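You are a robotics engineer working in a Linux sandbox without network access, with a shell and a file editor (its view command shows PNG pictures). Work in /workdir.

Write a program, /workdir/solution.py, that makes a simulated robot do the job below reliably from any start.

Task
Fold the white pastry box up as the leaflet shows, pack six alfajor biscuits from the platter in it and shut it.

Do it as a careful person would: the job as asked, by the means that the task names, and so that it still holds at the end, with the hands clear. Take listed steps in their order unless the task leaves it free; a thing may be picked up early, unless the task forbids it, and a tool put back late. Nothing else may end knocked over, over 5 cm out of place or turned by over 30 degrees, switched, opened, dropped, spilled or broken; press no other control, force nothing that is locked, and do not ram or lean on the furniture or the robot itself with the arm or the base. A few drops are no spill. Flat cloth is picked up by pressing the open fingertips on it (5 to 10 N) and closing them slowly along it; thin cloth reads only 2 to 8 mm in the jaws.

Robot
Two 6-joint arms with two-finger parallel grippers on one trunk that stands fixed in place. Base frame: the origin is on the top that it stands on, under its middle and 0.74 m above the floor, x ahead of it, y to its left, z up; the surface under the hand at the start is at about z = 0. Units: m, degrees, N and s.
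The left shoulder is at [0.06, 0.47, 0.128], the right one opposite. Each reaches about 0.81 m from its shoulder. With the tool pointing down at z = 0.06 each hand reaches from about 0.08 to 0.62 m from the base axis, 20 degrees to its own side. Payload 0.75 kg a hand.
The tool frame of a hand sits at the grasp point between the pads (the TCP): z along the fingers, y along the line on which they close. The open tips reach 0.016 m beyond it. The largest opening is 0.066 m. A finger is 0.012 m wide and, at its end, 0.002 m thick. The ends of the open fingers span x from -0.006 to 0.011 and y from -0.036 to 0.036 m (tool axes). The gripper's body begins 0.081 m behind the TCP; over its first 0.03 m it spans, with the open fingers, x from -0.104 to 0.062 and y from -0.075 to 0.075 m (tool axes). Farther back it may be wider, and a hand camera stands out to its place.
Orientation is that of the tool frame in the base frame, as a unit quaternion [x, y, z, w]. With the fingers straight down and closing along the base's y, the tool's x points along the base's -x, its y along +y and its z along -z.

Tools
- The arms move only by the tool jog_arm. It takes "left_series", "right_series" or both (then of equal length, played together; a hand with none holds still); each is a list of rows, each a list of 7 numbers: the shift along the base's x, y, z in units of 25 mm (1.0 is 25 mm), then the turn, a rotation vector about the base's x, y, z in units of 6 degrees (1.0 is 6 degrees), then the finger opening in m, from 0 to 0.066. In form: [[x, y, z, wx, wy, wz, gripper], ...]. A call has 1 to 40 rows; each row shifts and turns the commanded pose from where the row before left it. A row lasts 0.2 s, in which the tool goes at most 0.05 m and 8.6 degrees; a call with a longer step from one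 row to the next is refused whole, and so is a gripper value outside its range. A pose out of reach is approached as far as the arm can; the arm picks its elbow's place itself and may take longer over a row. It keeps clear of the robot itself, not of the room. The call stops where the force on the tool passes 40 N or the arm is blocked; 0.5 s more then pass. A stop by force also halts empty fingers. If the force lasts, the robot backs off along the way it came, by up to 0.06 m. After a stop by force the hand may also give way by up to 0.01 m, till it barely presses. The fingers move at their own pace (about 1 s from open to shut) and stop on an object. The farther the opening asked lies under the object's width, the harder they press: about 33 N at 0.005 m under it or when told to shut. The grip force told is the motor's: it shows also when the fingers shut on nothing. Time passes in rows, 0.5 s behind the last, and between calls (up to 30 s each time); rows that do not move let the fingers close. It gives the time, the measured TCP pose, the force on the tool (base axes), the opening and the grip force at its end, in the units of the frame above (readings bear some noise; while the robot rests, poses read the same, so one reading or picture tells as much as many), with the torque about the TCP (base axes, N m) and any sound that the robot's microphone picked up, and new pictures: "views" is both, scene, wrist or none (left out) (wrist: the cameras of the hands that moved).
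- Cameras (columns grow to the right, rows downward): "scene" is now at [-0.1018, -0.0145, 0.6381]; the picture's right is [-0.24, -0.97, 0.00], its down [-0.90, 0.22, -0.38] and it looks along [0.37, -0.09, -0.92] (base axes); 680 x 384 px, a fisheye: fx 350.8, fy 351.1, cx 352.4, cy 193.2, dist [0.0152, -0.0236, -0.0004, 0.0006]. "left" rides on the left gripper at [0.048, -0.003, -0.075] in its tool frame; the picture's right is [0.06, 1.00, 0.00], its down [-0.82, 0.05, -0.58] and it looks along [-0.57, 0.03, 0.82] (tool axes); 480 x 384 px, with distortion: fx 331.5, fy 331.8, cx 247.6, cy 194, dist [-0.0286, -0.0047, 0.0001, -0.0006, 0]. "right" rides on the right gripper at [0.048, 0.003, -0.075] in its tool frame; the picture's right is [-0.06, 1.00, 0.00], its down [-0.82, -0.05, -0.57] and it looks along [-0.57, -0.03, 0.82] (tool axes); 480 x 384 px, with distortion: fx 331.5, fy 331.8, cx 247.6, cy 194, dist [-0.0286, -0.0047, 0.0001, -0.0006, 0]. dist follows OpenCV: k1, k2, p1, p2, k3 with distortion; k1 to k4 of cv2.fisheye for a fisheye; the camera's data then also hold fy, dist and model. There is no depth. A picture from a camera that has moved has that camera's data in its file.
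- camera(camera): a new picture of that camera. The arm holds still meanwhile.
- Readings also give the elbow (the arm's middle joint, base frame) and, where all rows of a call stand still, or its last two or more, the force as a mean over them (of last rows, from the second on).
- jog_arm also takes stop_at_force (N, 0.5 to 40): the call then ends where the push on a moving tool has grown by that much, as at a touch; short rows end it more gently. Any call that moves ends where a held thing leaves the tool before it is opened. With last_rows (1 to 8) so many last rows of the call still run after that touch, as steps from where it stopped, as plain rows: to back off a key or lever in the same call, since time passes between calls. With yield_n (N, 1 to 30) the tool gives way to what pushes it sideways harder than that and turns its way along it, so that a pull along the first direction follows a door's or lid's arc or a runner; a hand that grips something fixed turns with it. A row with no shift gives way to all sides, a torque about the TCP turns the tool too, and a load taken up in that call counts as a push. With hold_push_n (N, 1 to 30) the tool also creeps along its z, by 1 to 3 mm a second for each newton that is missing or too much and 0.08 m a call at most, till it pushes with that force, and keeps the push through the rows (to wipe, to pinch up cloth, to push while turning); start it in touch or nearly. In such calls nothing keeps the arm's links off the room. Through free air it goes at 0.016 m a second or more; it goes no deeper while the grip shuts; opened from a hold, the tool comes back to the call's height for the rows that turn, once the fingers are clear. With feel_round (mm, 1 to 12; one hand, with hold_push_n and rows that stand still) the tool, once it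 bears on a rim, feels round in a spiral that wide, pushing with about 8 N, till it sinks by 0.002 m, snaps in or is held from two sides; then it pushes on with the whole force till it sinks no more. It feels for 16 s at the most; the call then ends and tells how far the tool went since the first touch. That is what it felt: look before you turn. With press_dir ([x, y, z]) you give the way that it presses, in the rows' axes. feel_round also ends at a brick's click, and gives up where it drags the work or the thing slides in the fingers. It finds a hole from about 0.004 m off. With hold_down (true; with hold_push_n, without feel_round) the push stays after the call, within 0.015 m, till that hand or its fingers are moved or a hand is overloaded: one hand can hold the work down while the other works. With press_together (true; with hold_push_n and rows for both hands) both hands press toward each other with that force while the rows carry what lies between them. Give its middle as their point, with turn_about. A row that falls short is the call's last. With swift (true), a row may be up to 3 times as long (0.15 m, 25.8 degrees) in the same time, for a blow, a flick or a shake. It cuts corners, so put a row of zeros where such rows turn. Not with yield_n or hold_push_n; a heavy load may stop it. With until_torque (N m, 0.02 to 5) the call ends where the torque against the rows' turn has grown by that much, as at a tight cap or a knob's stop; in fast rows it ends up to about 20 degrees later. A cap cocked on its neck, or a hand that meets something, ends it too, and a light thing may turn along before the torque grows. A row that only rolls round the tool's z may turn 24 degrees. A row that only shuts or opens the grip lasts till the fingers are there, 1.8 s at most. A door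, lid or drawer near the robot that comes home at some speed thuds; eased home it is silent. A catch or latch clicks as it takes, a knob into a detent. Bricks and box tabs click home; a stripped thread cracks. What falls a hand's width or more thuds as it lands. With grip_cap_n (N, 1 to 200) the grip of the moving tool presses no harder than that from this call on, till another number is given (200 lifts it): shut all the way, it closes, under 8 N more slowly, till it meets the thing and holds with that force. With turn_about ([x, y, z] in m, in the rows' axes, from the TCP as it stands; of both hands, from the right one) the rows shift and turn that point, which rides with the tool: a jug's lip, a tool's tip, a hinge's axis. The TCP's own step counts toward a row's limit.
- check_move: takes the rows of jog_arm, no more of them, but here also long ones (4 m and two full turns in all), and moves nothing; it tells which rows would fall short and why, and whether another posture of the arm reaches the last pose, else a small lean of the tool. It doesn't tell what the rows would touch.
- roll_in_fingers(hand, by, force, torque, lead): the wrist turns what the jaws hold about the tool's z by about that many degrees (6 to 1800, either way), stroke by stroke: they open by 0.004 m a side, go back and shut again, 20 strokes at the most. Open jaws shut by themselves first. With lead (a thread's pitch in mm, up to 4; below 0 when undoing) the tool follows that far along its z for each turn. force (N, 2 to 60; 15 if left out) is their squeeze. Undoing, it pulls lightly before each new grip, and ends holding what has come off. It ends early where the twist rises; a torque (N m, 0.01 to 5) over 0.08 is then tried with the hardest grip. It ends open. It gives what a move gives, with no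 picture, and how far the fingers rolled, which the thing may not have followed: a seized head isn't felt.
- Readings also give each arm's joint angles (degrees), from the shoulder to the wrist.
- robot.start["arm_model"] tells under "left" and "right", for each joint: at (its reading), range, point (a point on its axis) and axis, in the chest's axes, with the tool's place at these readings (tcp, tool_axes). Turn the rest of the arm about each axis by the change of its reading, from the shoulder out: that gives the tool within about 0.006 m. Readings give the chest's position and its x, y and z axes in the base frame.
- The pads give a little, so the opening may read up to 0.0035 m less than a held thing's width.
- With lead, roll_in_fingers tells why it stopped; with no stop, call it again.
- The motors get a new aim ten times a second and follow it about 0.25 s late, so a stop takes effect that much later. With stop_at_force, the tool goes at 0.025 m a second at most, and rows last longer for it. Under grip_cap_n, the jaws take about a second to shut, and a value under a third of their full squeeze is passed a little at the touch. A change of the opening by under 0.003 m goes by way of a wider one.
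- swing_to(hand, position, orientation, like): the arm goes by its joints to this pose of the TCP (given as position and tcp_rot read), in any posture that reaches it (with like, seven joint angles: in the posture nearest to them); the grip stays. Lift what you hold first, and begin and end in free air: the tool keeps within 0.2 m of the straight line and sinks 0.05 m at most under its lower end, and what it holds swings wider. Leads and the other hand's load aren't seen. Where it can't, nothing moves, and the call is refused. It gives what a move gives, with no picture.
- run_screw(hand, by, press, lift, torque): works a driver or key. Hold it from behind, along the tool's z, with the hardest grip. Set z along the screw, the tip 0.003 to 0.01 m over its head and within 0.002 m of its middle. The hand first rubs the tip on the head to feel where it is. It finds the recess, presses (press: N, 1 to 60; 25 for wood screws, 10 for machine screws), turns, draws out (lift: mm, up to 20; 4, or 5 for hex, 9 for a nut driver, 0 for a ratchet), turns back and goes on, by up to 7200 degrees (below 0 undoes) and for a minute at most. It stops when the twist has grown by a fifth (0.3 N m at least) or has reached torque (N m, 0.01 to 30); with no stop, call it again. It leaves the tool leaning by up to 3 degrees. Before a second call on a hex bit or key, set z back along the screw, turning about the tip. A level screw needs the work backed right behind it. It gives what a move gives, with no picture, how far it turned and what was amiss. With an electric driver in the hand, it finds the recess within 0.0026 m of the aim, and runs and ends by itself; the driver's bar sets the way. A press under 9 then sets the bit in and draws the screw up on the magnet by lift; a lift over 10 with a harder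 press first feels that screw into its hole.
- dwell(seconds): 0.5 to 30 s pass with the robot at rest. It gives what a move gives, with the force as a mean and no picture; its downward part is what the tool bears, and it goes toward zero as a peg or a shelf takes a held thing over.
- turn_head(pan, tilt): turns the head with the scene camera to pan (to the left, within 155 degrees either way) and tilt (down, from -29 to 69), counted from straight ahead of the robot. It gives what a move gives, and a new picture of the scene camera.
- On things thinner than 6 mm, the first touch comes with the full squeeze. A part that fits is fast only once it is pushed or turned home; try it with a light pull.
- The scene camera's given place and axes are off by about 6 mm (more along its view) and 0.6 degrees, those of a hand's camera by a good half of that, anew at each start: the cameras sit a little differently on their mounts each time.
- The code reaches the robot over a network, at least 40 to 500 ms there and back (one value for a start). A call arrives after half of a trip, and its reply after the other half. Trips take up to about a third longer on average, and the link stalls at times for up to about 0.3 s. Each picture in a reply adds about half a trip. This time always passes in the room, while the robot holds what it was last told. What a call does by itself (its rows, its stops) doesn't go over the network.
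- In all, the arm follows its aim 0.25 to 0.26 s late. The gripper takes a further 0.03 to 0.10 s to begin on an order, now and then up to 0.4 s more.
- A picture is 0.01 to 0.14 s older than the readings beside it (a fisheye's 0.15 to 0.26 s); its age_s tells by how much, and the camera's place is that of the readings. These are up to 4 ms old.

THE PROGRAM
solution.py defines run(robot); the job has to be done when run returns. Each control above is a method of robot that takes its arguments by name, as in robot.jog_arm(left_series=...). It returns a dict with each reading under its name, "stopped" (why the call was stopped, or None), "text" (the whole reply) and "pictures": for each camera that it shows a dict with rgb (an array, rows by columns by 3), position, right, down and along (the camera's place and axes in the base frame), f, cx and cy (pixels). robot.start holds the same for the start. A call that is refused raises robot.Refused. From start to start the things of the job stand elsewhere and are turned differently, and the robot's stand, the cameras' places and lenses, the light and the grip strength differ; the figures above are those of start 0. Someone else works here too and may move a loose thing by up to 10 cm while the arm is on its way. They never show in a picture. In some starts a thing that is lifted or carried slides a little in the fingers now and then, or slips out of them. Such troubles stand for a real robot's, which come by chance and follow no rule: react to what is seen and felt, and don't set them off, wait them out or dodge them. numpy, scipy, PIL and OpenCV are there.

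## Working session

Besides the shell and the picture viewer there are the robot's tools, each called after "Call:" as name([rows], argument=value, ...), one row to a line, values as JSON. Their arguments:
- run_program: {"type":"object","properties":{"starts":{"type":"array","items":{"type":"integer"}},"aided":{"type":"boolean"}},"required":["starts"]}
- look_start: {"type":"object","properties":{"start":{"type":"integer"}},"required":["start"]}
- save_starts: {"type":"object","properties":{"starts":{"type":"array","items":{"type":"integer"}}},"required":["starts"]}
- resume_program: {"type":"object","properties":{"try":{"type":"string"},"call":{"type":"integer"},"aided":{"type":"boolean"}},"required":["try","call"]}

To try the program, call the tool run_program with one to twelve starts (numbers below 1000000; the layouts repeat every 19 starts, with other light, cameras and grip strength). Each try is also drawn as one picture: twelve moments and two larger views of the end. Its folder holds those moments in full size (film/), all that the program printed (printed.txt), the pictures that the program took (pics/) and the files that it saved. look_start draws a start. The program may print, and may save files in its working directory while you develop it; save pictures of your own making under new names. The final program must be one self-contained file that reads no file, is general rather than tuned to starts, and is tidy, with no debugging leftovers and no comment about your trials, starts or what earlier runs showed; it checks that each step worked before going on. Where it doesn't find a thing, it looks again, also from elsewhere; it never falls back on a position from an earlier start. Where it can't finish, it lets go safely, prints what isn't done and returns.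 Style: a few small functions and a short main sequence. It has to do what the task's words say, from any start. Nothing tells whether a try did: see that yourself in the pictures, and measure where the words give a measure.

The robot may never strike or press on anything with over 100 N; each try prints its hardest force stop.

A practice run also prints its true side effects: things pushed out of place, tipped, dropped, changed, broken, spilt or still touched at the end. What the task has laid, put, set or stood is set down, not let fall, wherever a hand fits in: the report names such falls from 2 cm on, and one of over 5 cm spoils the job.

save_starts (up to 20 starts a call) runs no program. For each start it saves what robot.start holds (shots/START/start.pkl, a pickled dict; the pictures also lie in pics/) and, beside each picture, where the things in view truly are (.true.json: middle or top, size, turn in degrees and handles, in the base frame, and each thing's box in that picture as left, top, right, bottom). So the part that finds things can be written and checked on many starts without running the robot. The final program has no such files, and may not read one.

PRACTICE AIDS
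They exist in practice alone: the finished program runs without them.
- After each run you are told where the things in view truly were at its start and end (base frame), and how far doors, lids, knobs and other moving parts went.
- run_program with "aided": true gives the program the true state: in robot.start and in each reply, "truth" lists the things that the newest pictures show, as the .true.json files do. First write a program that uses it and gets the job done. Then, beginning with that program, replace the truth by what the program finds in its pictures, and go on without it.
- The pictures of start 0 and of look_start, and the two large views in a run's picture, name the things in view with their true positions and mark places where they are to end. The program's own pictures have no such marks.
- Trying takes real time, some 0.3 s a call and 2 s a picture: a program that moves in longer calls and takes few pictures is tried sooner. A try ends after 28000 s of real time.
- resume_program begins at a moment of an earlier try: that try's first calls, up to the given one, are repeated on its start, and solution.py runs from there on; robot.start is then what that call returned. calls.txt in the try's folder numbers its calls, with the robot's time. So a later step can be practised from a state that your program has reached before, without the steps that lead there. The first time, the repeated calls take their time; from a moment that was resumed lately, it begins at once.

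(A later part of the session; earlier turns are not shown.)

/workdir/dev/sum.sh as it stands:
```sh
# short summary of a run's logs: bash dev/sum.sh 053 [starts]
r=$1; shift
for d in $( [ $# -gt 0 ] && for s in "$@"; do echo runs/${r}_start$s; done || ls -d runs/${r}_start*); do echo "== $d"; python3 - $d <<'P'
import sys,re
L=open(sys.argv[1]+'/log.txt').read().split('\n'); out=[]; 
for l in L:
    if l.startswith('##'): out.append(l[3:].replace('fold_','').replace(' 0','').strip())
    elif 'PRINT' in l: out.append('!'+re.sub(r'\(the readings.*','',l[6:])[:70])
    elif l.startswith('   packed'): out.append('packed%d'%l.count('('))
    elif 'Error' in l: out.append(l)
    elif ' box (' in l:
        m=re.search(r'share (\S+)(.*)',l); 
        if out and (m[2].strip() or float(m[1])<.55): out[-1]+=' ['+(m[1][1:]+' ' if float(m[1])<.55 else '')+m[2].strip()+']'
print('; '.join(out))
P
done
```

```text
truly, at the start (base frame, m): white pastry box middle [0.212, -0.137, 0.002], turned 97.0 degrees; alfajor biscuit middle [0.157, 0.129, 0.017], turned 76.0 degrees; white pastry box inside top [0.21, -0.137, 0.003], turned 97.0 degrees; alfajor biscuit middle [0.256, 0.166, 0.017], turned 26.0 degrees; alfajor biscuit middle [0.187, 0.197, 0.017], turned 126.0 degrees; alfajor biscuit middle [0.089, 0.159, 0.017], turned 176.0 degrees; alfajor biscuit middle [0.119, 0.227, 0.017], turned -134.0 degrees; alfajor biscuit middle [0.226, 0.099, 0.017], turned -24.0 degrees; white pastry box right front ear middle [0.29, -0.013, 0.002], turned to -0.0 degrees (shut 90.0, open 0.0); white pastry box right side middle [0.198, -0.024, 0.002], turned to -0.0 degrees (shut 90.0, open 0.0); white pastry box front wall middle [0.303, -0.126, 0.002], turned to -0.0 degrees (shut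 90.0, open 0.0); white pastry box wall top middle [0.331, -0.123, 0.002], turned to -0.0 degrees (shut 90.0, open 0.0); white pastry box inner wall middle [0.359, -0.12, 0.002], turned to -0.0 degrees (shut 90.0, open 0.0); white pastry box right back ear middle [0.108, -0.035, 0.002], turned to 0.0 degrees (shut 90.0, open 0.0); platter middle [0.172, 0.163, 0.006], turned 66.0 degrees; white pastry box back wall middle [0.12, -0.148, 0.002], turned to -0.0 degrees (shut 90.0, open 0.0)
truly, at the end (base frame, m): white pastry box middle [0.236, -0.02, 0.002], turned -164.0 degrees; alfajor biscuit middle [0.291, -0.03, 0.012], turned -7.0 degrees; white pastry box inside top [0.236, -0.022, 0.003], turned -164.0 degrees; alfajor biscuit middle [0.191, -0.056, 0.012], turned 92.0 degrees; alfajor biscuit middle [0.282, 0.019, 0.012], turned 41.0 degrees; alfajor biscuit middle [0.176, -0.009, 0.012], turned 138.0 degrees; alfajor biscuit middle [0.244, -0.045, 0.012], turned -140.0 degrees; alfajor biscuit middle [0.228, 0.003, 0.012], turned -95.0 degrees; platter middle [0.171, 0.167, 0.006], turned 67.0 degrees; white pastry box wall top middle [0.218, 0.041, 0.052], turned to 90.4 degrees (shut 90.0, open 0.0); white pastry box lid middle [0.259, -0.1, 0.101], turned to 52.2 degrees (shut 90.0, open 0.0); white pastry box front wall middle [0.217, 0.044, 0.027], turned to 89.4 degrees (shut 90.0, open 0.0); white pastry box inner wall middle [0.219, 0.037, 0.027], turned to 88.8 degrees (shut 90.0, open 0.0); white pastry box right lid wing middle [0.172, -0.106, 0.099], turned to 87.7 degrees (shut 90.0, open 0.0); white pastry box lid flap middle [0.25, -0.068, 0.17], turned to 47.8 degrees (shut 90.0, open 0.0); white pastry box back wall middle [0.259, -0.099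, 0.021], turned to 51.7 degrees (shut 90.0, open 0.0)
truly, parts that move: white pastry box right front ear turns from 90 (shut) to 0 (open) degrees: -0 at the start, -58.8 to 171 on the way, 89.6 at the end; white pastry box right side turns from 90 (shut) to 0 (open) degrees: -0 at the start, -0.1 to 155.9 on the way, 89.3 at the end; white pastry box front wall turns from 90 (shut) to 0 (open) degrees: -0 at the start, -0.1 to 91.2 on the way, 89.4 at the end; white pastry box wall top turns from 90 (shut) to 0 (open) degrees: -0 at the start, -0.2 to 98.3 on the way, 90.4 at the end; white pastry box inner wall turns from 90 (shut) to 0 (open) degrees: -0 at the start, -0 to 109.6 on the way, 88.8 at the end; white pastry box right back ear turns from 90 (shut) to 0 (open) degrees: 0 at the start, -58.8 to 172 on the way, 89.4 at the end; white pastry box back wall turns from 90 (shut) to 0 (open) degrees: -0 at the start, -0.5 to 90.5 on the way, 51.7 at the end; white pastry box left side turns from 90 (shut) to 0 (open) degrees: 0 at the start, -0.1 to 153.4 on the way, 89.3 at the end

start 6: the program ran to its end; ended at 1033 s after 412 calls; force stops 3, the hardest at 71 N; side effects: none; picture: runs/056_start6/film.png
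truly, at the start (base frame, m): white pastry box middle [0.26, -0.06, 0.002], turned 117.0 degrees; alfajor biscuit middle [0.189, 0.231, 0.017], turned 148.0 degrees; white pastry box inside top [0.258, -0.061, 0.003], turned 117.0 degrees; alfajor biscuit middle [0.112, 0.16, 0.017], turned -162.0 degrees; alfajor biscuit middle [0.264, 0.229, 0.017], turned 48.0 degrees; alfajor biscuit middle [0.187, 0.157, 0.017], turned 98.0 degrees; alfajor biscuit middle [0.262, 0.155, 0.017], turned -2.0 degrees; alfajor biscuit middle [0.114, 0.234, 0.017], turned -112.0 degrees; white pastry box left back ear middle [0.23, -0.203, 0.002], turned to 0.0 degrees (shut 90.0, open 0.0); white pastry box left side middle [0.311, -0.162, 0.002], turned to -0.0 degrees (shut 90.0, open 0.0); white pastry box left lid wing middle [0.144, -0.234, 0.002], turned to 0.0 degrees (shut 90.0, open 0.0); white pastry box left front ear middle [0.394, -0.12, 0.002], turned to -0.0 degrees (shut 90.0, open 0.0); platter middle [0.188, 0.194, 0.006], turned 88.0 degrees
truly, at the end (base frame, m): white pastry box middle [0.235, 0.013, 0.002], turned -172.0 degrees; alfajor biscuit middle [0.293, 0.005, 0.012], turned 7.0 degrees; white pastry box inside top [0.236, 0.011, 0.003], turned -172.0 degrees; alfajor biscuit middle [0.182, -0.015, 0.012], turned 106.0 degrees; alfajor biscuit middle [0.283, 0.044, 0.012], turned -153.0 degrees; alfajor biscuit middle [0.178, 0.029, 0.012], turned 56.0 degrees; alfajor biscuit middle [0.239, -0.014, 0.012], turned -175.0 degrees; alfajor biscuit middle [0.233, 0.034, 0.012], turned -80.0 degrees; white pastry box lid flap middle [0.269, -0.22, 0.071], turned to 56.2 degrees (shut 90.0, open 0.0); platter middle [0.188, 0.194, 0.006], turned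 88.0 degrees; white pastry box wall top middle [0.226, 0.076, 0.052], turned to 82.2 degrees (shut 90.0, open 0.0); white pastry box left front ear middle [0.286, 0.084, 0.027], turned to 89.6 degrees (shut 90.0, open 0.0); white pastry box lid middle [0.259, -0.151, 0.043], turned to -32.2 degrees (shut 90.0, open 0.0); white pastry box front wall middle [0.226, 0.079, 0.027], turned to 89.5 degrees (shut 90.0, open 0.0); white pastry box right lid wing middle [0.175, -0.163, 0.062], turned to 90.4 degrees (shut 90.0, open 0.0); white pastry box inner wall middle [0.227, 0.072, 0.028], turned to 96.9 degrees (shut 90.0, open 0.0)
truly, parts that move: white pastry box left back ear turns from 90 (shut) to 0 (open) degrees: 0 at the start, -48.9 to 172 on the way, 87.8 at the end; white pastry box left side turns from 90 (shut) to 0 (open) degrees: -0 at the start, -0.1 to 153 on the way, 88.9 at the end; white pastry box left lid wing turns from 90 (shut) to 0 (open) degrees: 0 at the start, 0 to 172 on the way, 90.4 at the end; white pastry box left front ear turns from 90 (shut) to 0 (open) degrees: -0 at the start, -48.9 to 167.4 on the way, 89.6 at the end; white pastry box right front ear turns from 90 (shut) to 0 (open) degrees: -0 at the start, -53.4 to 168.1 on the way, 89.6 at the end; white pastry box right side turns from 90 (shut) to 0 (open) degrees: -0 at the start, -0 to 154.3 on the way, 88.9 at the end; white pastry box back wall turns from 90 (shut) to 0 (open) degrees: -0 at the start, -0.4 to 90.8 on the way, 40.7 at the end; white pastry box front wall turns from 90 (shut) to 0 (open) degrees: -0 at the start, -0.1 to 91.3 on the way, 89.5 at the end

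start 7: the program ran to its end; ended at 988 s after 395 calls; force stops 5, the hardest at 62 N; side effects: none; picture: runs/056_start7/film.png
truly, at the start (base frame, m): white pastry box middle [0.213, -0.088, 0.002], turned 65.0 degrees; alfajor biscuit middle [0.264, 0.184, 0.017], turned -2.0 degrees; white pastry box inside top [0.212, -0.088, 0.003], turned 65.0 degrees; alfajor biscuit middle [0.189, 0.186, 0.017], turned 98.0 degrees; alfajor biscuit middle [0.117, 0.263, 0.017], turned -112.0 degrees; alfajor biscuit middle [0.267, 0.258, 0.017], turned 48.0 degrees; alfajor biscuit middle [0.114, 0.189, 0.017], turned -162.0 degrees; alfajor biscuit middle [0.192, 0.26, 0.017], turned 148.0 degrees; white pastry box left front ear middle [0.249, -0.231, 0.002], turned to -0.0 degrees (shut 90.0, open 0.0); white pastry box inner wall middle [0.347, -0.151, 0.002], turned to -0.0 degrees (shut 90.0, open 0.0); platter middle [0.19, 0.223, 0.006], turned 88.0 degrees; white pastry box wall top middle [0.322, -0.139, 0.002], turned to -0.0 degrees (shut 90.0, open 0.0); white pastry box front wall middle [0.296, -0.127, 0.002], turned to -0.0 degrees (shut 90.0, open 0.0); white pastry box left side middle [0.165, -0.192, 0.002], turned to -0.0 degrees (shut 90.0, open 0.0)
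truly, at the end (base frame, m): white pastry box middle [0.246, 0.03, 0.002], turned -171.0 degrees; alfajor biscuit middle [0.304, 0.015, 0.012], turned 7.0 degrees; white pastry box inside top [0.246, 0.028, 0.003], turned -171.0 degrees; alfajor biscuit middle [0.196, -0.002, 0.012], turned 104.0 degrees; alfajor biscuit middle [0.295, 0.062, 0.012], turned -152.0 degrees; alfajor biscuit middle [0.188, 0.043, 0.012], turned 58.0 degrees; alfajor biscuit middle [0.25, 0.002, 0.012], turned -174.0 degrees; alfajor biscuit middle [0.242, 0.051, 0.012], turned -78.0 degrees; white pastry box lid flap middle [0.282, -0.2, 0.079], turned to 56.0 degrees (shut 90.0, open 0.0); platter middle [0.19, 0.223, 0.006], turned 88.0 degrees; white pastry box wall top middle [0.236, 0.093, 0.052], turned to 84.5 degrees (shut 90.0, open 0.0); white pastry box front wall middle [0.236, 0.096, 0.027], turned to 89.4 degrees (shut 90.0, open 0.0); white pastry box inner wall middle [0.237, 0.089, 0.028], turned to 94.7 degrees (shut 90.0, open 0.0); white pastry box right lid wing middle [0.188, -0.145, 0.065], turned to 89.9 degrees (shut 90.0, open 0.0); white pastry box lid middle [0.271, -0.133, 0.047], turned to -27.7 degrees (shut 90.0, open 0.0); white pastry box right front ear middle [0.177, 0.083, 0.027], turned to 89.6 degrees (shut 90.0, open 0.0)
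truly, parts that move: white pastry box left front ear turns from 90 (shut) to 0 (open) degrees: -0 at the start, -50.6 to 169.1 on the way, 85.7 at the end; white pastry box inner wall turns from 90 (shut) to 0 (open) degrees: -0 at the start, -0 to 109.1 on the way, 94.7 at the end; white pastry box wall top turns from 90 (shut) to 0 (open) degrees: -0 at the start, -0.1 to 98.2 on the way, 84.5 at the end; white pastry box front wall turns from 90 (shut) to 0 (open) degrees: -0 at the start, -0.1 to 91.2 on the way, 89.4 at the end; white pastry box left side turns from 90 (shut) to 0 (open) degrees: -0 at the start, -0.1 to 153.5 on the way, 89 at the end; white pastry box right back ear turns from 90 (shut) to 0 (open) degrees: 0 at the start, -60.4 to 172 on the way, 87.8 at the end; white pastry box right side turns from 90 (shut) to 0 (open) degrees: -0 at the start, -0.1 to 156.3 on the way, 89 at the end; white pastry box right front ear turns from 90 (shut) to 0 (open) degrees: -0 at the start, -60.4 to 168.2 on the way, 89.6 at the end

start 9: the program ran to its end; ended at 925 s after 406 calls; force stops 0; side effects: none; picture: runs/056_start9/film.png
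truly, at the start (base frame, m): white pastry box middle [0.181, -0.048, 0.002], turned 80.0 degrees; alfajor biscuit middle [0.191, 0.271, 0.017], turned 151.0 degrees; white pastry box inside top [0.179, -0.048, 0.003], turned 80.0 degrees; alfajor biscuit middle [0.267, 0.198, 0.017], turned 1.0 degrees; alfajor biscuit middle [0.192, 0.197, 0.017], turned 101.0 degrees; alfajor biscuit middle [0.117, 0.196, 0.017], turned -159.0 degrees; alfajor biscuit middle [0.116, 0.27, 0.017], turned -109.0 degrees; alfajor biscuit middle [0.266, 0.272, 0.017], turned 51.0 degrees; white pastry box left front ear middle [0.253, -0.176, 0.002], turned to -0.0 degrees (shut 90.0, open 0.0); platter middle [0.191, 0.234, 0.006], turned 91.0 degrees; white pastry box left side middle [0.162, -0.161, 0.002], turned to -0.0 degrees (shut 90.0, open 0.0); white pastry box inner wall middle [0.327, -0.073, 0.002], turned to -0.0 degrees (shut 90.0, open 0.0)
truly, at the end (base frame, m): white pastry box middle [0.23, -0.018, 0.002], turned -173.0 degrees; alfajor biscuit middle [0.284, -0.035, 0.012], turned 7.0 degrees; white pastry box inside top [0.23, -0.019, 0.003], turned -173.0 degrees; alfajor biscuit middle [0.179, -0.048, 0.012], turned 108.0 degrees; alfajor biscuit middle [0.28, 0.012, 0.012], turned -151.0 degrees; alfajor biscuit middle [0.174, -0.001, 0.012], turned 57.0 degrees; alfajor biscuit middle [0.231, -0.044, 0.012], turned -176.0 degrees; alfajor biscuit middle [0.227, 0.002, 0.012], turned -75.0 degrees; platter middle [0.191, 0.234, 0.006], turned 91.0 degrees; white pastry box wall top middle [0.222, 0.045, 0.052], turned to 80.6 degrees (shut 90.0, open 0.0); white pastry box front wall middle [0.222, 0.049, 0.027], turned to 89.5 degrees (shut 90.0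, open 0.0); white pastry box inner wall middle [0.223, 0.042, 0.028], turned to 98.5 degrees (shut 90.0, open 0.0); white pastry box lid flap middle [0.223, 0.037, 0.024], turned to 84.3 degrees (shut 90.0, open 0.0); white pastry box right front ear middle [0.163, 0.038, 0.027], turned to 89.6 degrees (shut 90.0, open 0.0); white pastry box left side middle [0.318, -0.007, 0.027], turned to 89.8 degrees (shut 90.0, open 0.0); white pastry box back wall middle [0.238, -0.085, 0.027], turned to 87.7 degrees (shut 90.0, open 0.0)
truly, parts that move: white pastry box left front ear turns from 90 (shut) to 0 (open) degrees: -0 at the start, -46.8 to 167 on the way, 84.6 at the end; white pastry box left side turns from 90 (shut) to 0 (open) degrees: -0 at the start, -0.1 to 152.4 on the way, 89.8 at the end; white pastry box inner wall turns from 90 (shut) to 0 (open) degrees: -0 at the start, -0 to 109.6 on the way, 98.5 at the end; white pastry box right side turns from 90 (shut) to 0 (open) degrees: -0 at the start, -0.1 to 153.7 on the way, 89.8 at the end; white pastry box right front ear turns from 90 (shut) to 0 (open) degrees: -0 at the start, -51.2 to 171.9 on the way, 89.6 at the end; white pastry box right back ear turns from 90 (shut) to 0 (open) degrees: 0 at the start, -51.1 to 172 on the way, 89.9 at the end; white pastry box wall top turns from 90 (shut) to 0 (open) degrees: -0 at the start, -0.2 to 98.1 on the way, 80.6 at the end; white pastry box front wall turns from 90 (shut) to 0 (open) degrees: -0 at the start, -0.1 to 91.3 on the way, 89.5 at the end

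start 10: the program ran to its end; ended at 1159 s after 452 calls; force stops 4, the hardest at 52 N; side effects: none; picture: runs/056_start10/film.png
truly, at the start (base frame, m): white pastry box middle [0.191, -0.166, 0.002], turned -180.0 degrees; alfajor biscuit middle [0.254, 0.194, 0.017], turned 40.0 degrees; white pastry box inside top [0.191, -0.168, 0.003], turned -180.0 degrees; alfajor biscuit middle [0.242, 0.121, 0.017], turned -10.0 degrees; alfajor biscuit middle [0.094, 0.146, 0.017], turned -170.0 degrees; alfajor biscuit middle [0.168, 0.134, 0.017], turned 90.0 degrees; alfajor biscuit middle [0.18, 0.206, 0.017], turned 140.0 degrees; alfajor biscuit middle [0.106, 0.219, 0.017], turned -120.0 degrees; white pastry box left front ear middle [0.304, -0.073, 0.002], turned to -0.0 degrees (shut 90.0, open 0.0); white pastry box inner wall middle [0.19, -0.018, 0.002], turned to -0.0 degrees (shut 90.0, open 0.0); white pastry box wall top middle [0.19, -0.046, 0.002], turned to -0.0 degrees (shut 90.0, open 0.0); white pastry box front wall middle [0.19, -0.074, 0.002], turned to -0.0 degrees (shut 90.0, open 0.0); white pastry box left side middle [0.305, -0.165, 0.002], turned to -0.0 degrees (shut 90.0, open 0.0); platter middle [0.174, 0.17, 0.006], turned 80.0 degrees; white pastry box right front ear middle [0.076, -0.074, 0.002], turned to -0.0 degrees (shut 90.0, open 0.0); white pastry box left back ear middle [0.305, -0.257, 0.002], turned to 0.0 degrees (shut 90.0, open 0.0)
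truly, at the end (base frame, m): white pastry box middle [0.239, 0.011, 0.002], turned -170.0 degrees; alfajor biscuit middle [0.295, -0.003, 0.012], turned -1.0 degrees; white pastry box inside top [0.239, 0.009, 0.003], turned -170.0 degrees; alfajor biscuit middle [0.192, -0.021, 0.012], turned 98.0 degrees; alfajor biscuit middle [0.288, 0.046, 0.012], turned -157.0 degrees; alfajor biscuit middle [0.182, 0.023, 0.012], turned 50.0 degrees; alfajor biscuit middle [0.245, -0.017, 0.012], turned -178.0 degrees; alfajor biscuit middle [0.237, 0.032, 0.012], turned -85.0 degrees; platter middle [0.169, 0.184, 0.006], turned 86.0 degrees; white pastry box wall top middle [0.228, 0.073, 0.051], turned to 93.8 degrees (shut 90.0, open 0.0); white pastry box front wall middle [0.227, 0.077, 0.027], turned to 89.5 degrees (shut 90.0, open 0.0); white pastry box inner wall middle [0.228, 0.07, 0.026], turned to 85.4 degrees (shut 90.0, open 0.0); white pastry box left side middle [0.326, 0.026, 0.027], turned to 91.5 degrees (shut 90.0, open 0.0); white pastry box lid middle [0.253, -0.07, 0.101], turned to 52.6 degrees (shut 90.0, open 0.0); white pastry box lid flap middle [0.25, -0.053, 0.18], turned to -5.1 degrees (shut 90.0, open 0.0); white pastry box right lid wing middle [0.167, -0.067, 0.099], turned to 91.1 degrees (shut 90.0, open 0.0)
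truly, parts that move: white pastry box left front ear turns from 90 (shut) to 0 (open) degrees: -0 at the start, -45.2 to 167.4 on the way, 89.6 at the end; white pastry box inner wall turns from 90 (shut) to 0 (open) degrees: -0 at the start, -0 to 106.7 on the way, 85.4 at the end; white pastry box wall top turns from 90 (shut) to 0 (open) degrees: -0 at the start, -0 to 97.9 on the way, 93.8 at the end; white pastry box front wall turns from 90 (shut) to 0 (open) degrees: -0 at the start, -0.1 to 91.1 on the way, 89.5 at the end; white pastry box left side turns from 90 (shut) to 0 (open) degrees: -0 at the start, -0 to 151.9 on the way, 91.5 at the end; white pastry box right front ear turns from 90 (shut) to 0 (open) degrees: -0 at the start, -64.7 to 170.8 on the way, 89.6 at the end; white pastry box left back ear turns from 90 (shut) to 0 (open) degrees: 0 at the start, -45.2 to 172 on the way, 89.4 at the end; white pastry box left lid wing turns from 90 (shut) to 0 (open) degrees: 0 at the start, 0 to 172 on the way, 88.6 at the end

start 11: the program ran to its end; ended at 1025 s after 458 calls; force stops 4, the hardest at 52 N; side effects: none; picture: runs/056_start11/film.png
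truly, at the start (base frame, m): white pastry box middle [0.253, -0.105, 0.002], turned 147.0 degrees; alfajor biscuit middle [0.274, 0.181, 0.017], turned -7.0 degrees; white pastry box inside top [0.252, -0.107, 0.003], turned 147.0 degrees; alfajor biscuit middle [0.2, 0.191, 0.017], turned 93.0 degrees; alfajor biscuit middle [0.21, 0.265, 0.017], turned 143.0 degrees; alfajor biscuit middle [0.126, 0.201, 0.017], turned -167.0 degrees; alfajor biscuit middle [0.135, 0.274, 0.017], turned -117.0 degrees; alfajor biscuit middle [0.284, 0.255, 0.017], turned 43.0 degrees; white pastry box left lid wing middle [0.24, -0.313, 0.002], turned to 0.0 degrees (shut 90.0, open 0.0); white pastry box left back ear middle [0.298, -0.244, 0.002], turned to 0.0 degrees (shut 90.0, open 0.0); platter middle [0.205, 0.228, 0.006], turned 83.0 degrees; white pastry box left side middle [0.349, -0.168, 0.002], turned to -0.0 degrees (shut 90.0, open 0.0); white pastry box lid flap middle [0.11, -0.323, 0.002], turned to 0.0 degrees (shut 90.0, open 0.0); white pastry box lid middle [0.155, -0.254, 0.002], turned to -0.0 degrees (shut 90.0, open 0.0); white pastry box back wall middle [0.203, -0.182, 0.002], turned to -0.0 degrees (shut 90.0, open 0.0); white pastry box left front ear middle [0.4, -0.091, 0.002], turned to -0.0 degrees (shut 90.0, open 0.0)
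truly, at the end (base frame, m): white pastry box middle [0.244, 0.004, 0.002], turned -170.0 degrees; alfajor biscuit middle [0.301, -0.008, 0.012], turned 1.0 degrees; white pastry box inside top [0.244, 0.002, 0.003], turned -170.0 degrees; alfajor biscuit middle [0.196, -0.028, 0.012], turned 108.0 degrees; alfajor biscuit middle [0.292, 0.041, 0.012], turned -158.0 degrees; alfajor biscuit middle [0.186, 0.021, 0.012], turned 53.0 degrees; alfajor biscuit middle [0.247, -0.02, 0.012], turned -175.0 degrees; alfajor biscuit middle [0.24, 0.029, 0.012], turned -83.0 degrees; platter middle [0.205, 0.228, 0.006], turned 83.0 degrees; white pastry box wall top middle [0.233, 0.067, 0.052], turned to 84.9 degrees (shut 90.0, open 0.0); white pastry box front wall middle [0.232, 0.07, 0.027], turned to 89.4 degrees (shut 90.0, open 0.0); white pastry box inner wall middle [0.233, 0.063, 0.028], turned to 94.2 degrees (shut 90.0, open 0.0); white pastry box right front ear middle [0.173, 0.056, 0.027], turned to 89.6 degrees (shut 90.0, open 0.0); white pastry box lid middle [0.259, -0.079, 0.101], turned to 50.2 degrees (shut 90.0, open 0.0); white pastry box left side middle [0.332, 0.02, 0.027], turned to 89.0 degrees (shut 90.0, open 0.0); white pastry box lid flap middle [0.254, -0.049, 0.172], turned to 45.3 degrees (shut 90.0, open 0.0)
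truly, parts that move: white pastry box left lid wing turns from 90 (shut) to 0 (open) degrees: 0 at the start, 0 to 172 on the way, 87.6 at the end; white pastry box left back ear turns from 90 (shut) to 0 (open) degrees: 0 at the start, -51.4 to 171.4 on the way, 89.4 at the end; white pastry box left side turns from 90 (shut) to 0 (open) degrees: -0 at the start, -0 to 153.6 on the way, 89 at the end; white pastry box lid flap turns from 90 (shut) to 0 (open) degrees: 0 at the start, 0 to 97.6 on the way, 45.3 at the end; white pastry box lid turns from 90 (shut) to 0 (open) degrees: -0 at the start, -0.1 to 86.8 on the way, 50.2 at the end; white pastry box back wall turns from 90 (shut) to 0 (open) degrees: -0 at the start, -0.2 to 91.2 on the way, 71.9 at the end; white pastry box left front ear turns from 90 (shut) to 0 (open) degrees: -0 at the start, -51.4 to 167.7 on the way, 89.6 at the end; white pastry box right front ear turns from 90 (shut) to 0 (open) degrees: -0 at the start, -54.7 to 167.7 on the way, 89.6 at the end

start 13: the program ran to its end; ended at 930 s after 390 calls; force stops 0; side effects: none; picture: runs/056_start13/film.png
truly, at the start (base frame, m): white pastry box middle [0.158, 0.119, 0.002], turned -115.0 degrees; alfajor biscuit middle [0.219, -0.205, 0.017], turned 58.0 degrees; white pastry box inside top [0.16, 0.119, 0.003], turned -115.0 degrees; alfajor biscuit middle [0.235, -0.132, 0.017], turned 8.0 degrees; alfajor biscuit middle [0.161, -0.117, 0.017], turned -92.0 degrees; alfajor biscuit middle [0.146, -0.189, 0.017], turned -42.0 degrees; alfajor biscuit middle [0.072, -0.173, 0.017], turned -142.0 degrees; alfajor biscuit middle [0.088, -0.101, 0.017], turned 168.0 degrees; white pastry box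 lid middle [0.32, 0.043, 0.002], turned to -0.0 degrees (shut 90.0, open 0.0); white pastry box right lid wing middle [0.279, -0.051, 0.002], turned to 0.0 degrees (shut 90.0, open 0.0); white pastry box back wall middle [0.241, 0.08, 0.002], turned to -0.0 degrees (shut 90.0, open 0.0); white pastry box lid flap middle [0.394, 0.009, 0.002], turned to 0.0 degrees (shut 90.0, open 0.0); white pastry box right back ear middle [0.193, -0.023, 0.002], turned to 0.0 degrees (shut 90.0, open 0.0); white pastry box left lid wing middle [0.366, 0.136, 0.002], turned to 0.0 degrees (shut 90.0, open 0.0); white pastry box left back ear middle [0.289, 0.184, 0.002], turned to 0.0 degrees (shut 90.0, open 0.0); white pastry box right side middle [0.11, 0.016, 0.002], turned to -0.0 degrees (shut 90.0, open 0.0)
truly, at the end (base frame, m): white pastry box middle [0.23, 0.031, 0.002], turned -8.0 degrees; alfajor biscuit middle [0.287, 0.045, 0.012], turned -100.0 degrees; white pastry box inside top [0.23, 0.032, 0.003], turned -8.0 degrees; alfajor biscuit middle [0.18, 0.064, 0.012], turned 160.0 degrees; alfajor biscuit middle [0.279, -0.003, 0.012], turned 50.0 degrees; alfajor biscuit middle [0.177, 0.014, 0.012], turned -50.0 degrees; alfajor biscuit middle [0.238, 0.057, 0.012], turned -179.0 degrees; alfajor biscuit middle [0.235, -0.132, 0.017], turned 8.0 degrees; white pastry box wall top middle [0.221, -0.032, 0.052], turned to 80.5 degrees (shut 90.0, open 0.0); white pastry box inner wall middle [0.221, -0.029, 0.028], turned to 98.5 degrees (shut 90.0, open 0.0); white pastry box front wall middle [0.221, -0.036, 0.027], turned to 89.5 degrees (shut 90.0, open 0.0); white pastry box left front ear middle [0.161, -0.024, 0.027], turned to 89.6 degrees (shut 90.0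, open 0.0); white pastry box left side middle [0.141, 0.043, 0.027], turned to 88.7 degrees (shut 90.0, open 0.0); white pastry box lid flap middle [0.258, 0.235, 0.126], turned to 48.9 degrees (shut 90.0, open 0.0); white pastry box left back ear middle [0.178, 0.102, 0.027], turned to 88.5 degrees (shut 90.0, open 0.0); white pastry box right side middle [0.318, 0.018, 0.027], turned to 89.1 degrees (shut 90.0, open 0.0)
truly, parts that move: white pastry box lid turns from 90 (shut) to 0 (open) degrees: -0 at the start, -0.1 to 13.1 on the way, 0.1 at the end; white pastry box right lid wing turns from 90 (shut) to 0 (open) degrees: 0 at the start, 0 to 172 on the way, 91.7 at the end; white pastry box back wall turns from 90 (shut) to 0 (open) degrees: -0 at the start, -0.6 to 90.5 on the way, 37 at the end; white pastry box lid flap turns from 90 (shut) to 0 (open) degrees: 0 at the start, 0 to 100 on the way, 48.9 at the end; white pastry box right back ear turns from 90 (shut) to 0 (open) degrees: 0 at the start, -58.3 to 168.8 on the way, 86 at the end; white pastry box left lid wing turns from 90 (shut) to 0 (open) degrees: 0 at the start, 0 to 172 on the way, 89.7 at the end; white pastry box left back ear turns from 90 (shut) to 0 (open) degrees: 0 at the start, -55.5 to 172 on the way, 88.5 at the end; white pastry box right side turns from 90 (shut) to 0 (open) degrees: -0 at the start, -0.1 to 155.7 on the way, 89.1 at the end

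start 15: the program ran to its end; ended at 515 s after 212 calls; force stops 0; side effects: none; picture: runs/056_start15/film.png
truly, at the start (base frame, m): white pastry box middle [0.237, -0.077, 0.002], turned -177.0 degrees; alfajor biscuit middle [0.142, 0.279, 0.017], turned -115.0 degrees; white pastry box inside top [0.237, -0.079, 0.003], turned -177.0 degrees; alfajor biscuit middle [0.291, 0.267, 0.017], turned 45.0 degrees; alfajor biscuit middle [0.211, 0.199, 0.017], turned 95.0 degrees; alfajor biscuit middle [0.285, 0.193, 0.017], turned -5.0 degrees; alfajor biscuit middle [0.136, 0.205, 0.017], turned -165.0 degrees; alfajor biscuit middle [0.217, 0.273, 0.017], turned 145.0 degrees; white pastry box lid flap middle [0.249, -0.337, 0.002], turned to 0.0 degrees (shut 90.0, open 0.0); white pastry box left lid wing middle [0.348, -0.254, 0.002], turned to 0.0 degrees (shut 90.0, open 0.0); white pastry box lid middle [0.245, -0.256, 0.002], turned to -0.0 degrees (shut 90.0, open 0.0); platter middle [0.214, 0.236, 0.006], turned 85.0 degrees; white pastry box left back ear middle [0.355, -0.164, 0.002], turned to 0.0 degrees (shut 90.0, open 0.0); white pastry box right lid wing middle [0.142, -0.263, 0.002], turned to 0.0 degrees (shut 90.0, open 0.0); white pastry box back wall middle [0.241, -0.169, 0.002], turned to -0.0 degrees (shut 90.0, open 0.0); white pastry box inner wall middle [0.231, 0.071, 0.002], turned to -0.0 degrees (shut 90.0, open 0.0)
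truly, at the end (base frame, m): white pastry box middle [0.187, -0.013, 0.002], turned 92.0 degrees; alfajor biscuit middle [0.142, 0.279, 0.017], turned -115.0 degrees; white pastry box inside top [0.186, -0.013, 0.003], turned 92.0 degrees; alfajor biscuit middle [0.291, 0.267, 0.017], turned 45.0 degrees; alfajor biscuit middle [0.211, 0.199, 0.017], turned 95.0 degrees; alfajor biscuit middle [0.285, 0.193, 0.017], turned -5.0 degrees; alfajor biscuit middle [0.136, 0.205, 0.017], turned -165.0 degrees; alfajor biscuit middle [0.217, 0.273, 0.017], turned 145.0 degrees; platter middle [0.214, 0.236, 0.006], turned 85.0 degrees; white pastry box right side middle [0.184, 0.076, 0.027], turned to 88.4 degrees (shut 90.0, open 0.0); white pastry box right front ear middle [0.249, 0.049, 0.027], turned to 89.6 degrees (shut 90.0, open 0.0); white pastry box wall top middle [0.251, -0.011, 0.053], turned to 72.7 degrees (shut 90.0, open 0.0); white pastry box left side middle [0.19, -0.103, 0.027], turned to 88.4 degrees (shut 90.0, open 0.0); white pastry box right back ear middle [0.12, 0.046, 0.027], turned to 86.6 degrees (shut 90.0, open 0.0); white pastry box front wall middle [0.254, -0.011, 0.027], turned to 89.7 degrees (shut 90.0, open 0.0); white pastry box inner wall middle [0.247, -0.011, 0.029], turned to 106.1 degrees (shut 90.0, open 0.0)
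truly, parts that move: white pastry box lid flap turns from 90 (shut) to 0 (open) degrees: 0 at the start, 0 to 0.3 on the way, 0.3 at the end; white pastry box left lid wing turns from 90 (shut) to 0 (open) degrees: 0 at the start, 0 to 0.7 on the way, 0.7 at the end; white pastry box lid turns from 90 (shut) to 0 (open) degrees: -0 at the start, -0.1 to 3.9 on the way, -0.1 at the end; white pastry box left back ear turns from 90 (shut) to 0 (open) degrees: 0 at the start, -48.8 to 172 on the way, 88.8 at the end; white pastry box right lid wing turns from 90 (shut) to 0 (open) degrees: 0 at the start, 0 to 0.4 on the way, 0.4 at the end; white pastry box back wall turns from 90 (shut) to 0 (open) degrees: -0 at the start, -0.4 to 4.7 on the way, 0 at the end; white pastry box inner wall turns from 90 (shut) to 0 (open) degrees: -0 at the start, -0 to 108.6 on the way, 106.1 at the end; white pastry box front wall turns from 90 (shut) to 0 (open) degrees: -0 at the start, -0.1 to 91.3 on the way, 89.7 at the end

start 17: the program ran to its end; ended at 914 s after 360 calls; force stops 0; side effects: none; picture: runs/056_start17/film.png
truly, at the start (base frame, m): white pastry box middle [0.284, -0.103, 0.002], turned 66.0 degrees; alfajor biscuit middle [0.268, 0.125, 0.017], turned 89.0 degrees; white pastry box inside top [0.282, -0.102, 0.003], turned 66.0 degrees; alfajor biscuit middle [0.356, 0.183, 0.017], turned 39.0 degrees; alfajor biscuit middle [0.209, 0.212, 0.017], turned -121.0 degrees; alfajor biscuit middle [0.342, 0.11, 0.017], turned -11.0 degrees; alfajor biscuit middle [0.283, 0.198, 0.017], turned 139.0 degrees; alfajor biscuit middle [0.195, 0.14, 0.017], turned -171.0 degrees; white pastry box right side middle [0.331, 0.001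, 0.002], turned to -0.0 degrees (shut 90.0, open 0.0); white pastry box right front ear middle [0.415, -0.037, 0.002], turned to -0.0 degrees (shut 90.0, open 0.0); white pastry box front wall middle [0.368, -0.141, 0.002], turned to -0.0 degrees (shut 90.0, open 0.0); white pastry box wall top middle [0.393, -0.152, 0.002], turned to -0.0 degrees (shut 90.0, open 0.0); white pastry box right back ear middle [0.247, 0.038, 0.002], turned to 0.0 degrees (shut 90.0, open 0.0); white pastry box inner wall middle [0.419, -0.164, 0.002], turned to -0.0 degrees (shut 90.0, open 0.0); white pastry box back wall middle [0.2, -0.065, 0.002], turned to -0.0 degrees (shut 90.0, open 0.0); white pastry box left side middle [0.237, -0.207, 0.002], turned to -0.0 degrees (shut 90.0, open 0.0)
truly, at the end (base frame, m): white pastry box middle [0.233, -0.019, 0.002], turned -174.0 degrees; alfajor biscuit middle [0.288, -0.036, 0.012], turned 94.0 degrees; white pastry box inside top [0.233, -0.021, 0.003], turned -174.0 degrees; alfajor biscuit middle [0.181, -0.048, 0.012], turned -164.0 degrees; alfajor biscuit middle [0.283, 0.014, 0.012], turned -6.0 degrees; alfajor biscuit middle [0.178, 0.003, 0.012], turned 143.0 degrees; alfajor biscuit middle [0.235, -0.044, 0.012], turned -86.0 degrees; alfajor biscuit middle [0.231, 0.005, 0.012], turned 68.0 degrees; platter middle [0.275, 0.161, 0.006], turned 79.0 degrees; white pastry box wall top middle [0.226, 0.044, 0.052], turned to 80.9 degrees (shut 90.0, open 0.0); white pastry box front wall middle [0.226, 0.047, 0.027], turned to 89.5 degrees (shut 90.0, open 0.0); white pastry box inner wall middle [0.227, 0.04, 0.028], turned to 98.2 degrees (shut 90.0, open 0.0); white pastry box lid flap middle [0.227, 0.036, 0.024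], turned to 84.3 degrees (shut 90.0, open 0.0); white pastry box right front ear middle [0.167, 0.038, 0.027], turned to 89.6 degrees (shut 90.0, open 0.0); white pastry box back wall middle [0.24, -0.087, 0.027], turned to 87.7 degrees (shut 90.0, open 0.0); white pastry box left back ear middle [0.3, -0.076, 0.027], turned to 89.5 degrees (shut 90.0, open 0.0)
truly, parts that move: white pastry box right side turns from 90 (shut) to 0 (open) degrees: -0 at the start, -0.1 to 155.8 on the way, 89.8 at the end; white pastry box right front ear turns from 90 (shut) to 0 (open) degrees: -0 at the start, -58.7 to 166.7 on the way, 89.6 at the end; white pastry box front wall turns from 90 (shut) to 0 (open) degrees: -0 at the start, -0.1 to 91.2 on the way, 89.5 at the end; white pastry box wall top turns from 90 (shut) to 0 (open) degrees: -0 at the start, -0.2 to 98.1 on the way, 80.9 at the end; white pastry box right back ear turns from 90 (shut) to 0 (open) degrees: 0 at the start, -58.7 to 172 on the way, 89.5 at the end; white pastry box inner wall turns from 90 (shut) to 0 (open) degrees: -0 at the start, -0 to 106.4 on the way, 98.2 at the end; white pastry box back wall turns from 90 (shut) to 0 (open) degrees: -0 at the start, -0.6 to 90.5 on the way, 87.7 at the end; white pastry box left side turns from 90 (shut) to 0 (open) degrees: -0 at the start, -0.1 to 152.8 on the way, 89.8 at the end
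```

```bash
cd /workdir; bash dev/sum.sh 056 | sed 's/the force on the tool passed[^;[]*/FORCE /g; s/stopped in row//g'
```

```text
== runs/056_start0
drag; drag; drag; side far [FS 81/83 FFE -28/-30 FBE -28/-30]; carry; side near [NS 78/81 NFE -24/-24 NBE -24/-24]; ear far back [FS 87/81 FBE 87/88]; ear near back [NS 78/79 NBE 105/88]; ear far front [FS 81/73 FFE 84/84]; ear near front [NS 66/73 NFE 90/87]; square_sides [FS 90/84 NS 84/82]; front [FW 90/90 WT 80/77 IW 99/102]; press_front [FW 90/90 WT 80/80 IW 99/99]; carry; wing far [FWg 93/91]; wing near [NWg 93/90]; carry; flap [F 51/50]; raise_back [BW 39/86 L 2/9 F 57/50]; fill_beds; packed6; shut_lid [BW 50/88 L 48/49]; shut_lid [.44 BW 90/87 L 81/84]; press_lid [.37 BW 90/88 L 96/95]; !The box is folded, packed with six biscuits and shut.
== runs/056_start1
drag; drag; side far [FS 87/84 FFE -33/-32 FBE -33/-32]; carry; side near [NS 84/84 NFE -33/-33 NBE -33/-33]; ear far back [FS 84/81 FBE 87/88]; ear near back [NS 81/82 NBE 90/89]; ear far front [FS 75/73 FFE 87/87]; ear near front [NS 78/76 NFE 90/86]; square_sides [FS 78/74 NS 87/85]; front [FW 52/51 WT 55/56 IW 38/43]; front 1 [.34 FW 52/51 WT 55/45 IW 38/44]; carry 2 [.34 ]; front 2 [.33 FW 52/51 WT 55/45 IW 38/44]; carry 3 [.34 ]; front 3 [.36 FW 50/51 WT 45/45 IW 10/44]; carry 3 [.38 ]; front 3 [.38 FW 48/51 WT 25/45 IW 3/44]; carry 3 [.40 ]; front 3 [.33 FW 52/51 WT 55/44 IW 38/35]; !Stopped: the inner wall will not stay folded. Not done: folding the tr
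== runs/056_start10
drag; side far [FS 81/83 FFE -28/-29 FBE -28/-29]; carry; side near [NS 84/85 NFE -33/-33 NBE -33/-33]; ear far back [FS 81/80 FBE 90/89]; ear near back [NS 81/81 NBE 93/89]; ear far front [FS 78/73 FFE 87/86]; ear near front [NS 78/76 NFE 90/88]; square_sides [FS 87/84 NS 87/86]; front [FW 90/90 WT 80/78 IW 99/101]; press_front [FW 90/90 WT 80/80 IW 99/99]; carry; wing far [FWg 90/91]; wing near [.53 NWg 93/92]; carry; flap [F 54/52]; raise_back [BW 39/90 L 2/1 F 54/51]; fill_beds; packed6; shut_lid [.52 BW 50/52 L 51/50]; shut_lid; !shut lid:  2 (right hand): FORCE [.52 BW 50/52 L 51/50]; shut_lid; !shut lid:  2 (right hand): FORCE [.52 BW 50/52 L 51/50]; shut_lid [BW 50/52 L 51/51]; shut_lid; !shut lid:  2 (right hand): FORCE [BW 50/52 L 51/52]; shut_lid; !shut lid:  2 (right hand): FORCE [.48 BW 54/52 L 48/52]; shut_lid [.27 BW 90/85 L 90/53]; !Stopped: the lid will not stay shut. Not done: shutting the box.
== runs/056_start11
drag; drag; side far [FS 81/82 FFE -28/-28 FBE -28/-28]; carry; side near [NS 81/82 NFE -28/-29 NBE -28/-29]; ear far back [FS 81/80 FBE 87/87]; ear near back [NS 81/81 NBE 87/88]; ear far front [FS 75/72 FFE 87/85]; ear near front [NS 72/74 NFE 90/85]; square_sides [FS 87/84 NS 84/84]; front [.48 FW 90/90 WT 80/75 IW 99/104]; press_front [.49 FW 90/90 WT 80/81 IW 99/98]; carry; wing far [FWg 90/90]; wing near [NWg 90/90]; carry; flap [F 51/48]; raise_back [.54 BW 36/90 L 6/6 F 51/47]; fill_beds [.52 ]; packed6; shut_lid [.54 BW 50/87 L 48/50]; shut_lid [.44 BW 54/86 L 45/50]; shut_lid [.53 BW 54/86 L 45/50]; shut_lid; !shut lid:  2 (right hand): FORCE [.45 BW 50/70 L 51/50]; shut_lid; !shut lid:  2 (right hand): FORCE [.46 BW 50/67 L 51/50]; shut_lid; !shut lid:  2 (right hand): FORCE [.51 BW 50/69 L 51/50]; shut_lid; !shut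 lid:  2 (right hand): FORCE [.53 BW 50/72 L 51/50]; !Stopped: the lid will not stay shut. Not done: shutting the box.
== runs/056_start13
drag; drag; drag; side far [FS 90/84 FFE -33/-32 FBE -33/-32]; carry; side near [NS 81/83 NFE -28/-31 NBE -28/-31]; ear far back [.51 FS 84/81 FBE 87/86]; ear near back [.53 NS 81/81 NBE 87/89]; ear far front [FS 78/72 FFE 87/86]; ear near front [NS 75/76 NFE 90/86]; square_sides [.51 FS 90/85 NS 84/84]; front [.46 FW 90/90 WT 80/78 IW 99/101]; press_front [.47 FW 90/90 WT 80/80 IW 99/99]; carry; wing far [FWg 99/92]; wing near [.41 NWg 90/90]; carry [.38 ]; flap [.31 F 60/49]; raise_back [.34 BW 36/38 L 6/1 F 48/49]; fill_beds [.35 ]; packed5; fill_beds [.35 ]; packed5; fill_beds [.34 ]; packed5; fill_beds [.34 ]; packed5; fill_beds [.34 ]; packed5; fill_beds [.34 ]; packed5; fill_beds [.34 ]; packed5; fill_beds [.34 ]; packed5; fill_beds [.35 ]; packed5; !Stopped: 5 biscuits are in the box. Not done: packing the biscuits, sh
== runs/056_start15
drag; drag; side far [FS 0/0 FFE 0/0 FBE 0/0]; side far 1 [FS 81/83 FFE -28/-27 FBE -28/-27]; carry; side near [NS 84/83 NFE -33/-31 NBE -33/-31]; ear far back [FS 84/80 FBE 90/89]; ear near back [NS 81/81 NBE 90/87]; ear far front [FS 78/72 FFE 87/84]; ear near front [NS 72/74 NFE 90/85]; square_sides [FS 90/84 NS 84/84]; front [.49 FW 90/90 WT 80/70 IW 99/104]; press_front [.47 FW 90/89 WT 80/71 IW 99/103]; press_front 1; !Stopped: the box is not to be seen. Not done: folding the tray, foldin
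== runs/056_start17
drag; drag; drag; side far [FS 87/83 FFE -33/-30 FBE -33/-30]; carry; side near [NS 84/84 NFE -33/-32 NBE -33/-32]; ear far back [FS 84/81 FBE 90/89]; ear near back [NS 81/81 NBE 90/89]; ear far front [FS 78/73 FFE 87/86]; ear near front [NS 75/76 NFE 87/85]; square_sides [FS 87/84 NS 84/85]; front [FW 90/90 WT 80/79 IW 99/100]; press_front [.53 FW 90/90 WT 80/80 IW 99/99]; carry; wing far [FWg 93/91]; wing near [.50 NWg 96/92]; carry [.53 ]; flap [.51 F 51/49]; raise_back [.47 BW 39/84 L 6/12 F 54/49]; fill_beds [.46 ]; packed6; shut_lid [.46 BW 86/88 L 93/95]; press_lid [.40 BW 86/88 L 93/95]; !The box is folded, packed with six biscuits and shut.
== runs/056_start2
!Stopped: the box is not to be seen. Not done: squaring the blank up, f
== runs/056_start5
drag; drag; drag; side far [FS 81/83 FFE -28/-31 FBE -28/-31]; carry; side near [NS 84/84 NFE -33/-32 NBE -33/-32]; ear far back [FS 84/81 FBE 90/89]; ear near back [NS 81/81 NBE 90/89]; ear far front [FS 78/74 FFE 87/84]; ear near front [NS 75/75 NFE 90/88]; square_sides [FS 87/84 NS 84/85]; front [.51 FW 90/90 WT 80/78 IW 99/101]; press_front [.53 FW 90/90 WT 80/81 IW 99/98]; carry; wing far [FWg 93/92]; wing near [.52 NWg 90/90]; carry; flap [F 51/49]; raise_back [BW 39/39 L 2/1 F 51/48]; fill_beds; !fill beds: the biscuit is not in the fingers; packed0; fill_beds; !fill beds: the biscuit is no longer where it was; packed3; fill_beds; packed6; shut_lid; !shut lid:  8 (right hand): FORCE [BW 38/39 L 3/0]; shut_lid [.50 BW 54/51 L 45/49]; shut_lid; !shut lid:  2 (right hand): FORCE [BW 54/67 L 45/49]; shut_lid [BW 54/52 L 48/52]; shut_lid; !shut lid:  2 (right hand): FORCE [BW 50/52 L 54/52]; shut_lid; !shut lid:  2 (right hand): FORCE [BW 50/52 L 54/52]; shut_lid [BW 50/52 L 54/52]; !Stopped: the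 lid will not stay shut. Not done: shutting the box.
== runs/056_start6
drag; drag; side far [FS 3/2 FFE 0/0 FBE 0/0]; side far 1 [FS 81/82 FFE -28/-28 FBE -28/-28]; carry; side near [NS 81/83 NFE -28/-29 NBE -28/-29]; ear far back [FS 81/80 FBE 90/88]; ear near back [NS 81/80 NBE 90/89]; ear far front [FS 75/72 FFE 87/85]; ear near front [NS 75/75 NFE 90/85]; square_sides [FS 75/73 NS 84/84]; square_sides 1 [FS 75/72 NS 84/84]; square_sides 2 [FS 75/73 NS 84/84]; square_sides 3 [FS 87/83 NS 84/84]; front [FW 90/90 WT 80/79 IW 99/100]; press_front [FW 90/90 WT 80/81 IW 99/98]; carry; wing far [FWg 90/90]; wing near [.52 NWg 93/91]; carry; flap [F 9/3]; flap 1 [F 51/50]; raise_back [BW 39/90 L -2/1 F 54/50]; fill_beds; packed6; shut_lid; !shut lid:  7 (right hand): FORCE [BW 34/37 L 3/-1]; shut_lid; !shut lid:  8 (right hand): FORCE [.49 BW 38/37 L 24/-22]; shut_lid; !shut lid:  2 (right hand): FORCE [.30 BW 90/59 L 96/-32]; press_lid [.31 BW 90/41 L 96/-32]; !The box is folded, packed with six biscuits and shut.
== runs/056_start7
drag; drag; drag; side far [FS 81/83 FFE -28/-29 FBE -28/-29]; carry; side near [NS 84/83 NFE -33/-31 NBE -33/-31]; ear far back [FS 81/80 FBE 90/88]; ear near back [NS 81/81 NBE 90/88]; ear far front [FS 78/72 FFE 87/86]; ear near front [NS 75/76 NFE 87/85]; square_sides [FS 87/84 NS 87/84]; front [.54 FW 90/90 WT 80/75 IW 99/104]; press_front [.50 FW 90/89 WT 80/84 IW 99/95]; carry; wing far [FWg 93/90]; wing near [.52 NWg 93/90]; carry; flap [F 51/50]; raise_back [BW 39/90 L -2/1 F 54/50]; fill_beds; !fill beds: the biscuit is no longer where it was; packed1; fill_beds; packed6; shut_lid; !shut lid:  8 (right hand): FORCE [BW 34/36 L 3/-0]; shut_lid; !shut lid:  8 (right hand): FORCE [BW 34/36 L 0/-1]; shut_lid; !shut lid:  8 (right hand): FORCE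 [BW 34/36 L 3/-1]; shut_lid; !shut lid:  8 (right hand): FORCE [.45 BW 38/36 L 24/-18]; shut_lid; !shut lid:  2 (right hand): FORCE [.27 BW 90/91 L 96/-28]; press_lid [.26 BW 90/91 L 96/-28]; !The box is folded, packed with six biscuits and shut.
== runs/056_start9
drag; drag; drag; side far [FS 81/82 FFE -28/-26 FBE -28/-26]; carry; side near [NS 6/0 NFE 0/0 NBE 0/0]; side near 1 [NS 81/82 NFE -28/-28 NBE -28/-28]; ear far back [FS 84/80 FBE 90/88]; ear near back [NS 81/80 NBE 90/88]; ear far front [FS 78/72 FFE 84/85]; ear near front [NS 72/74 NFE 90/87]; square_sides [FS 87/83 NS 84/83]; front [FW 90/90 WT 80/78 IW 99/101]; press_front [FW 90/90 WT 80/80 IW 99/99]; carry; wing far [FWg 0/0]; wing far 1 [FWg 93/90]; wing near [NWg 90/89]; carry; flap [F 6/1]; flap 1 [F 48/48]; raise_back [BW 39/83 L 6/12 F 45/46]; fill_beds; packed6; shut_lid [BW 86/88 L 93/95]; press_lid [BW 86/88 L 93/95]; !The box is folded, packed with six biscuits and shut.
```

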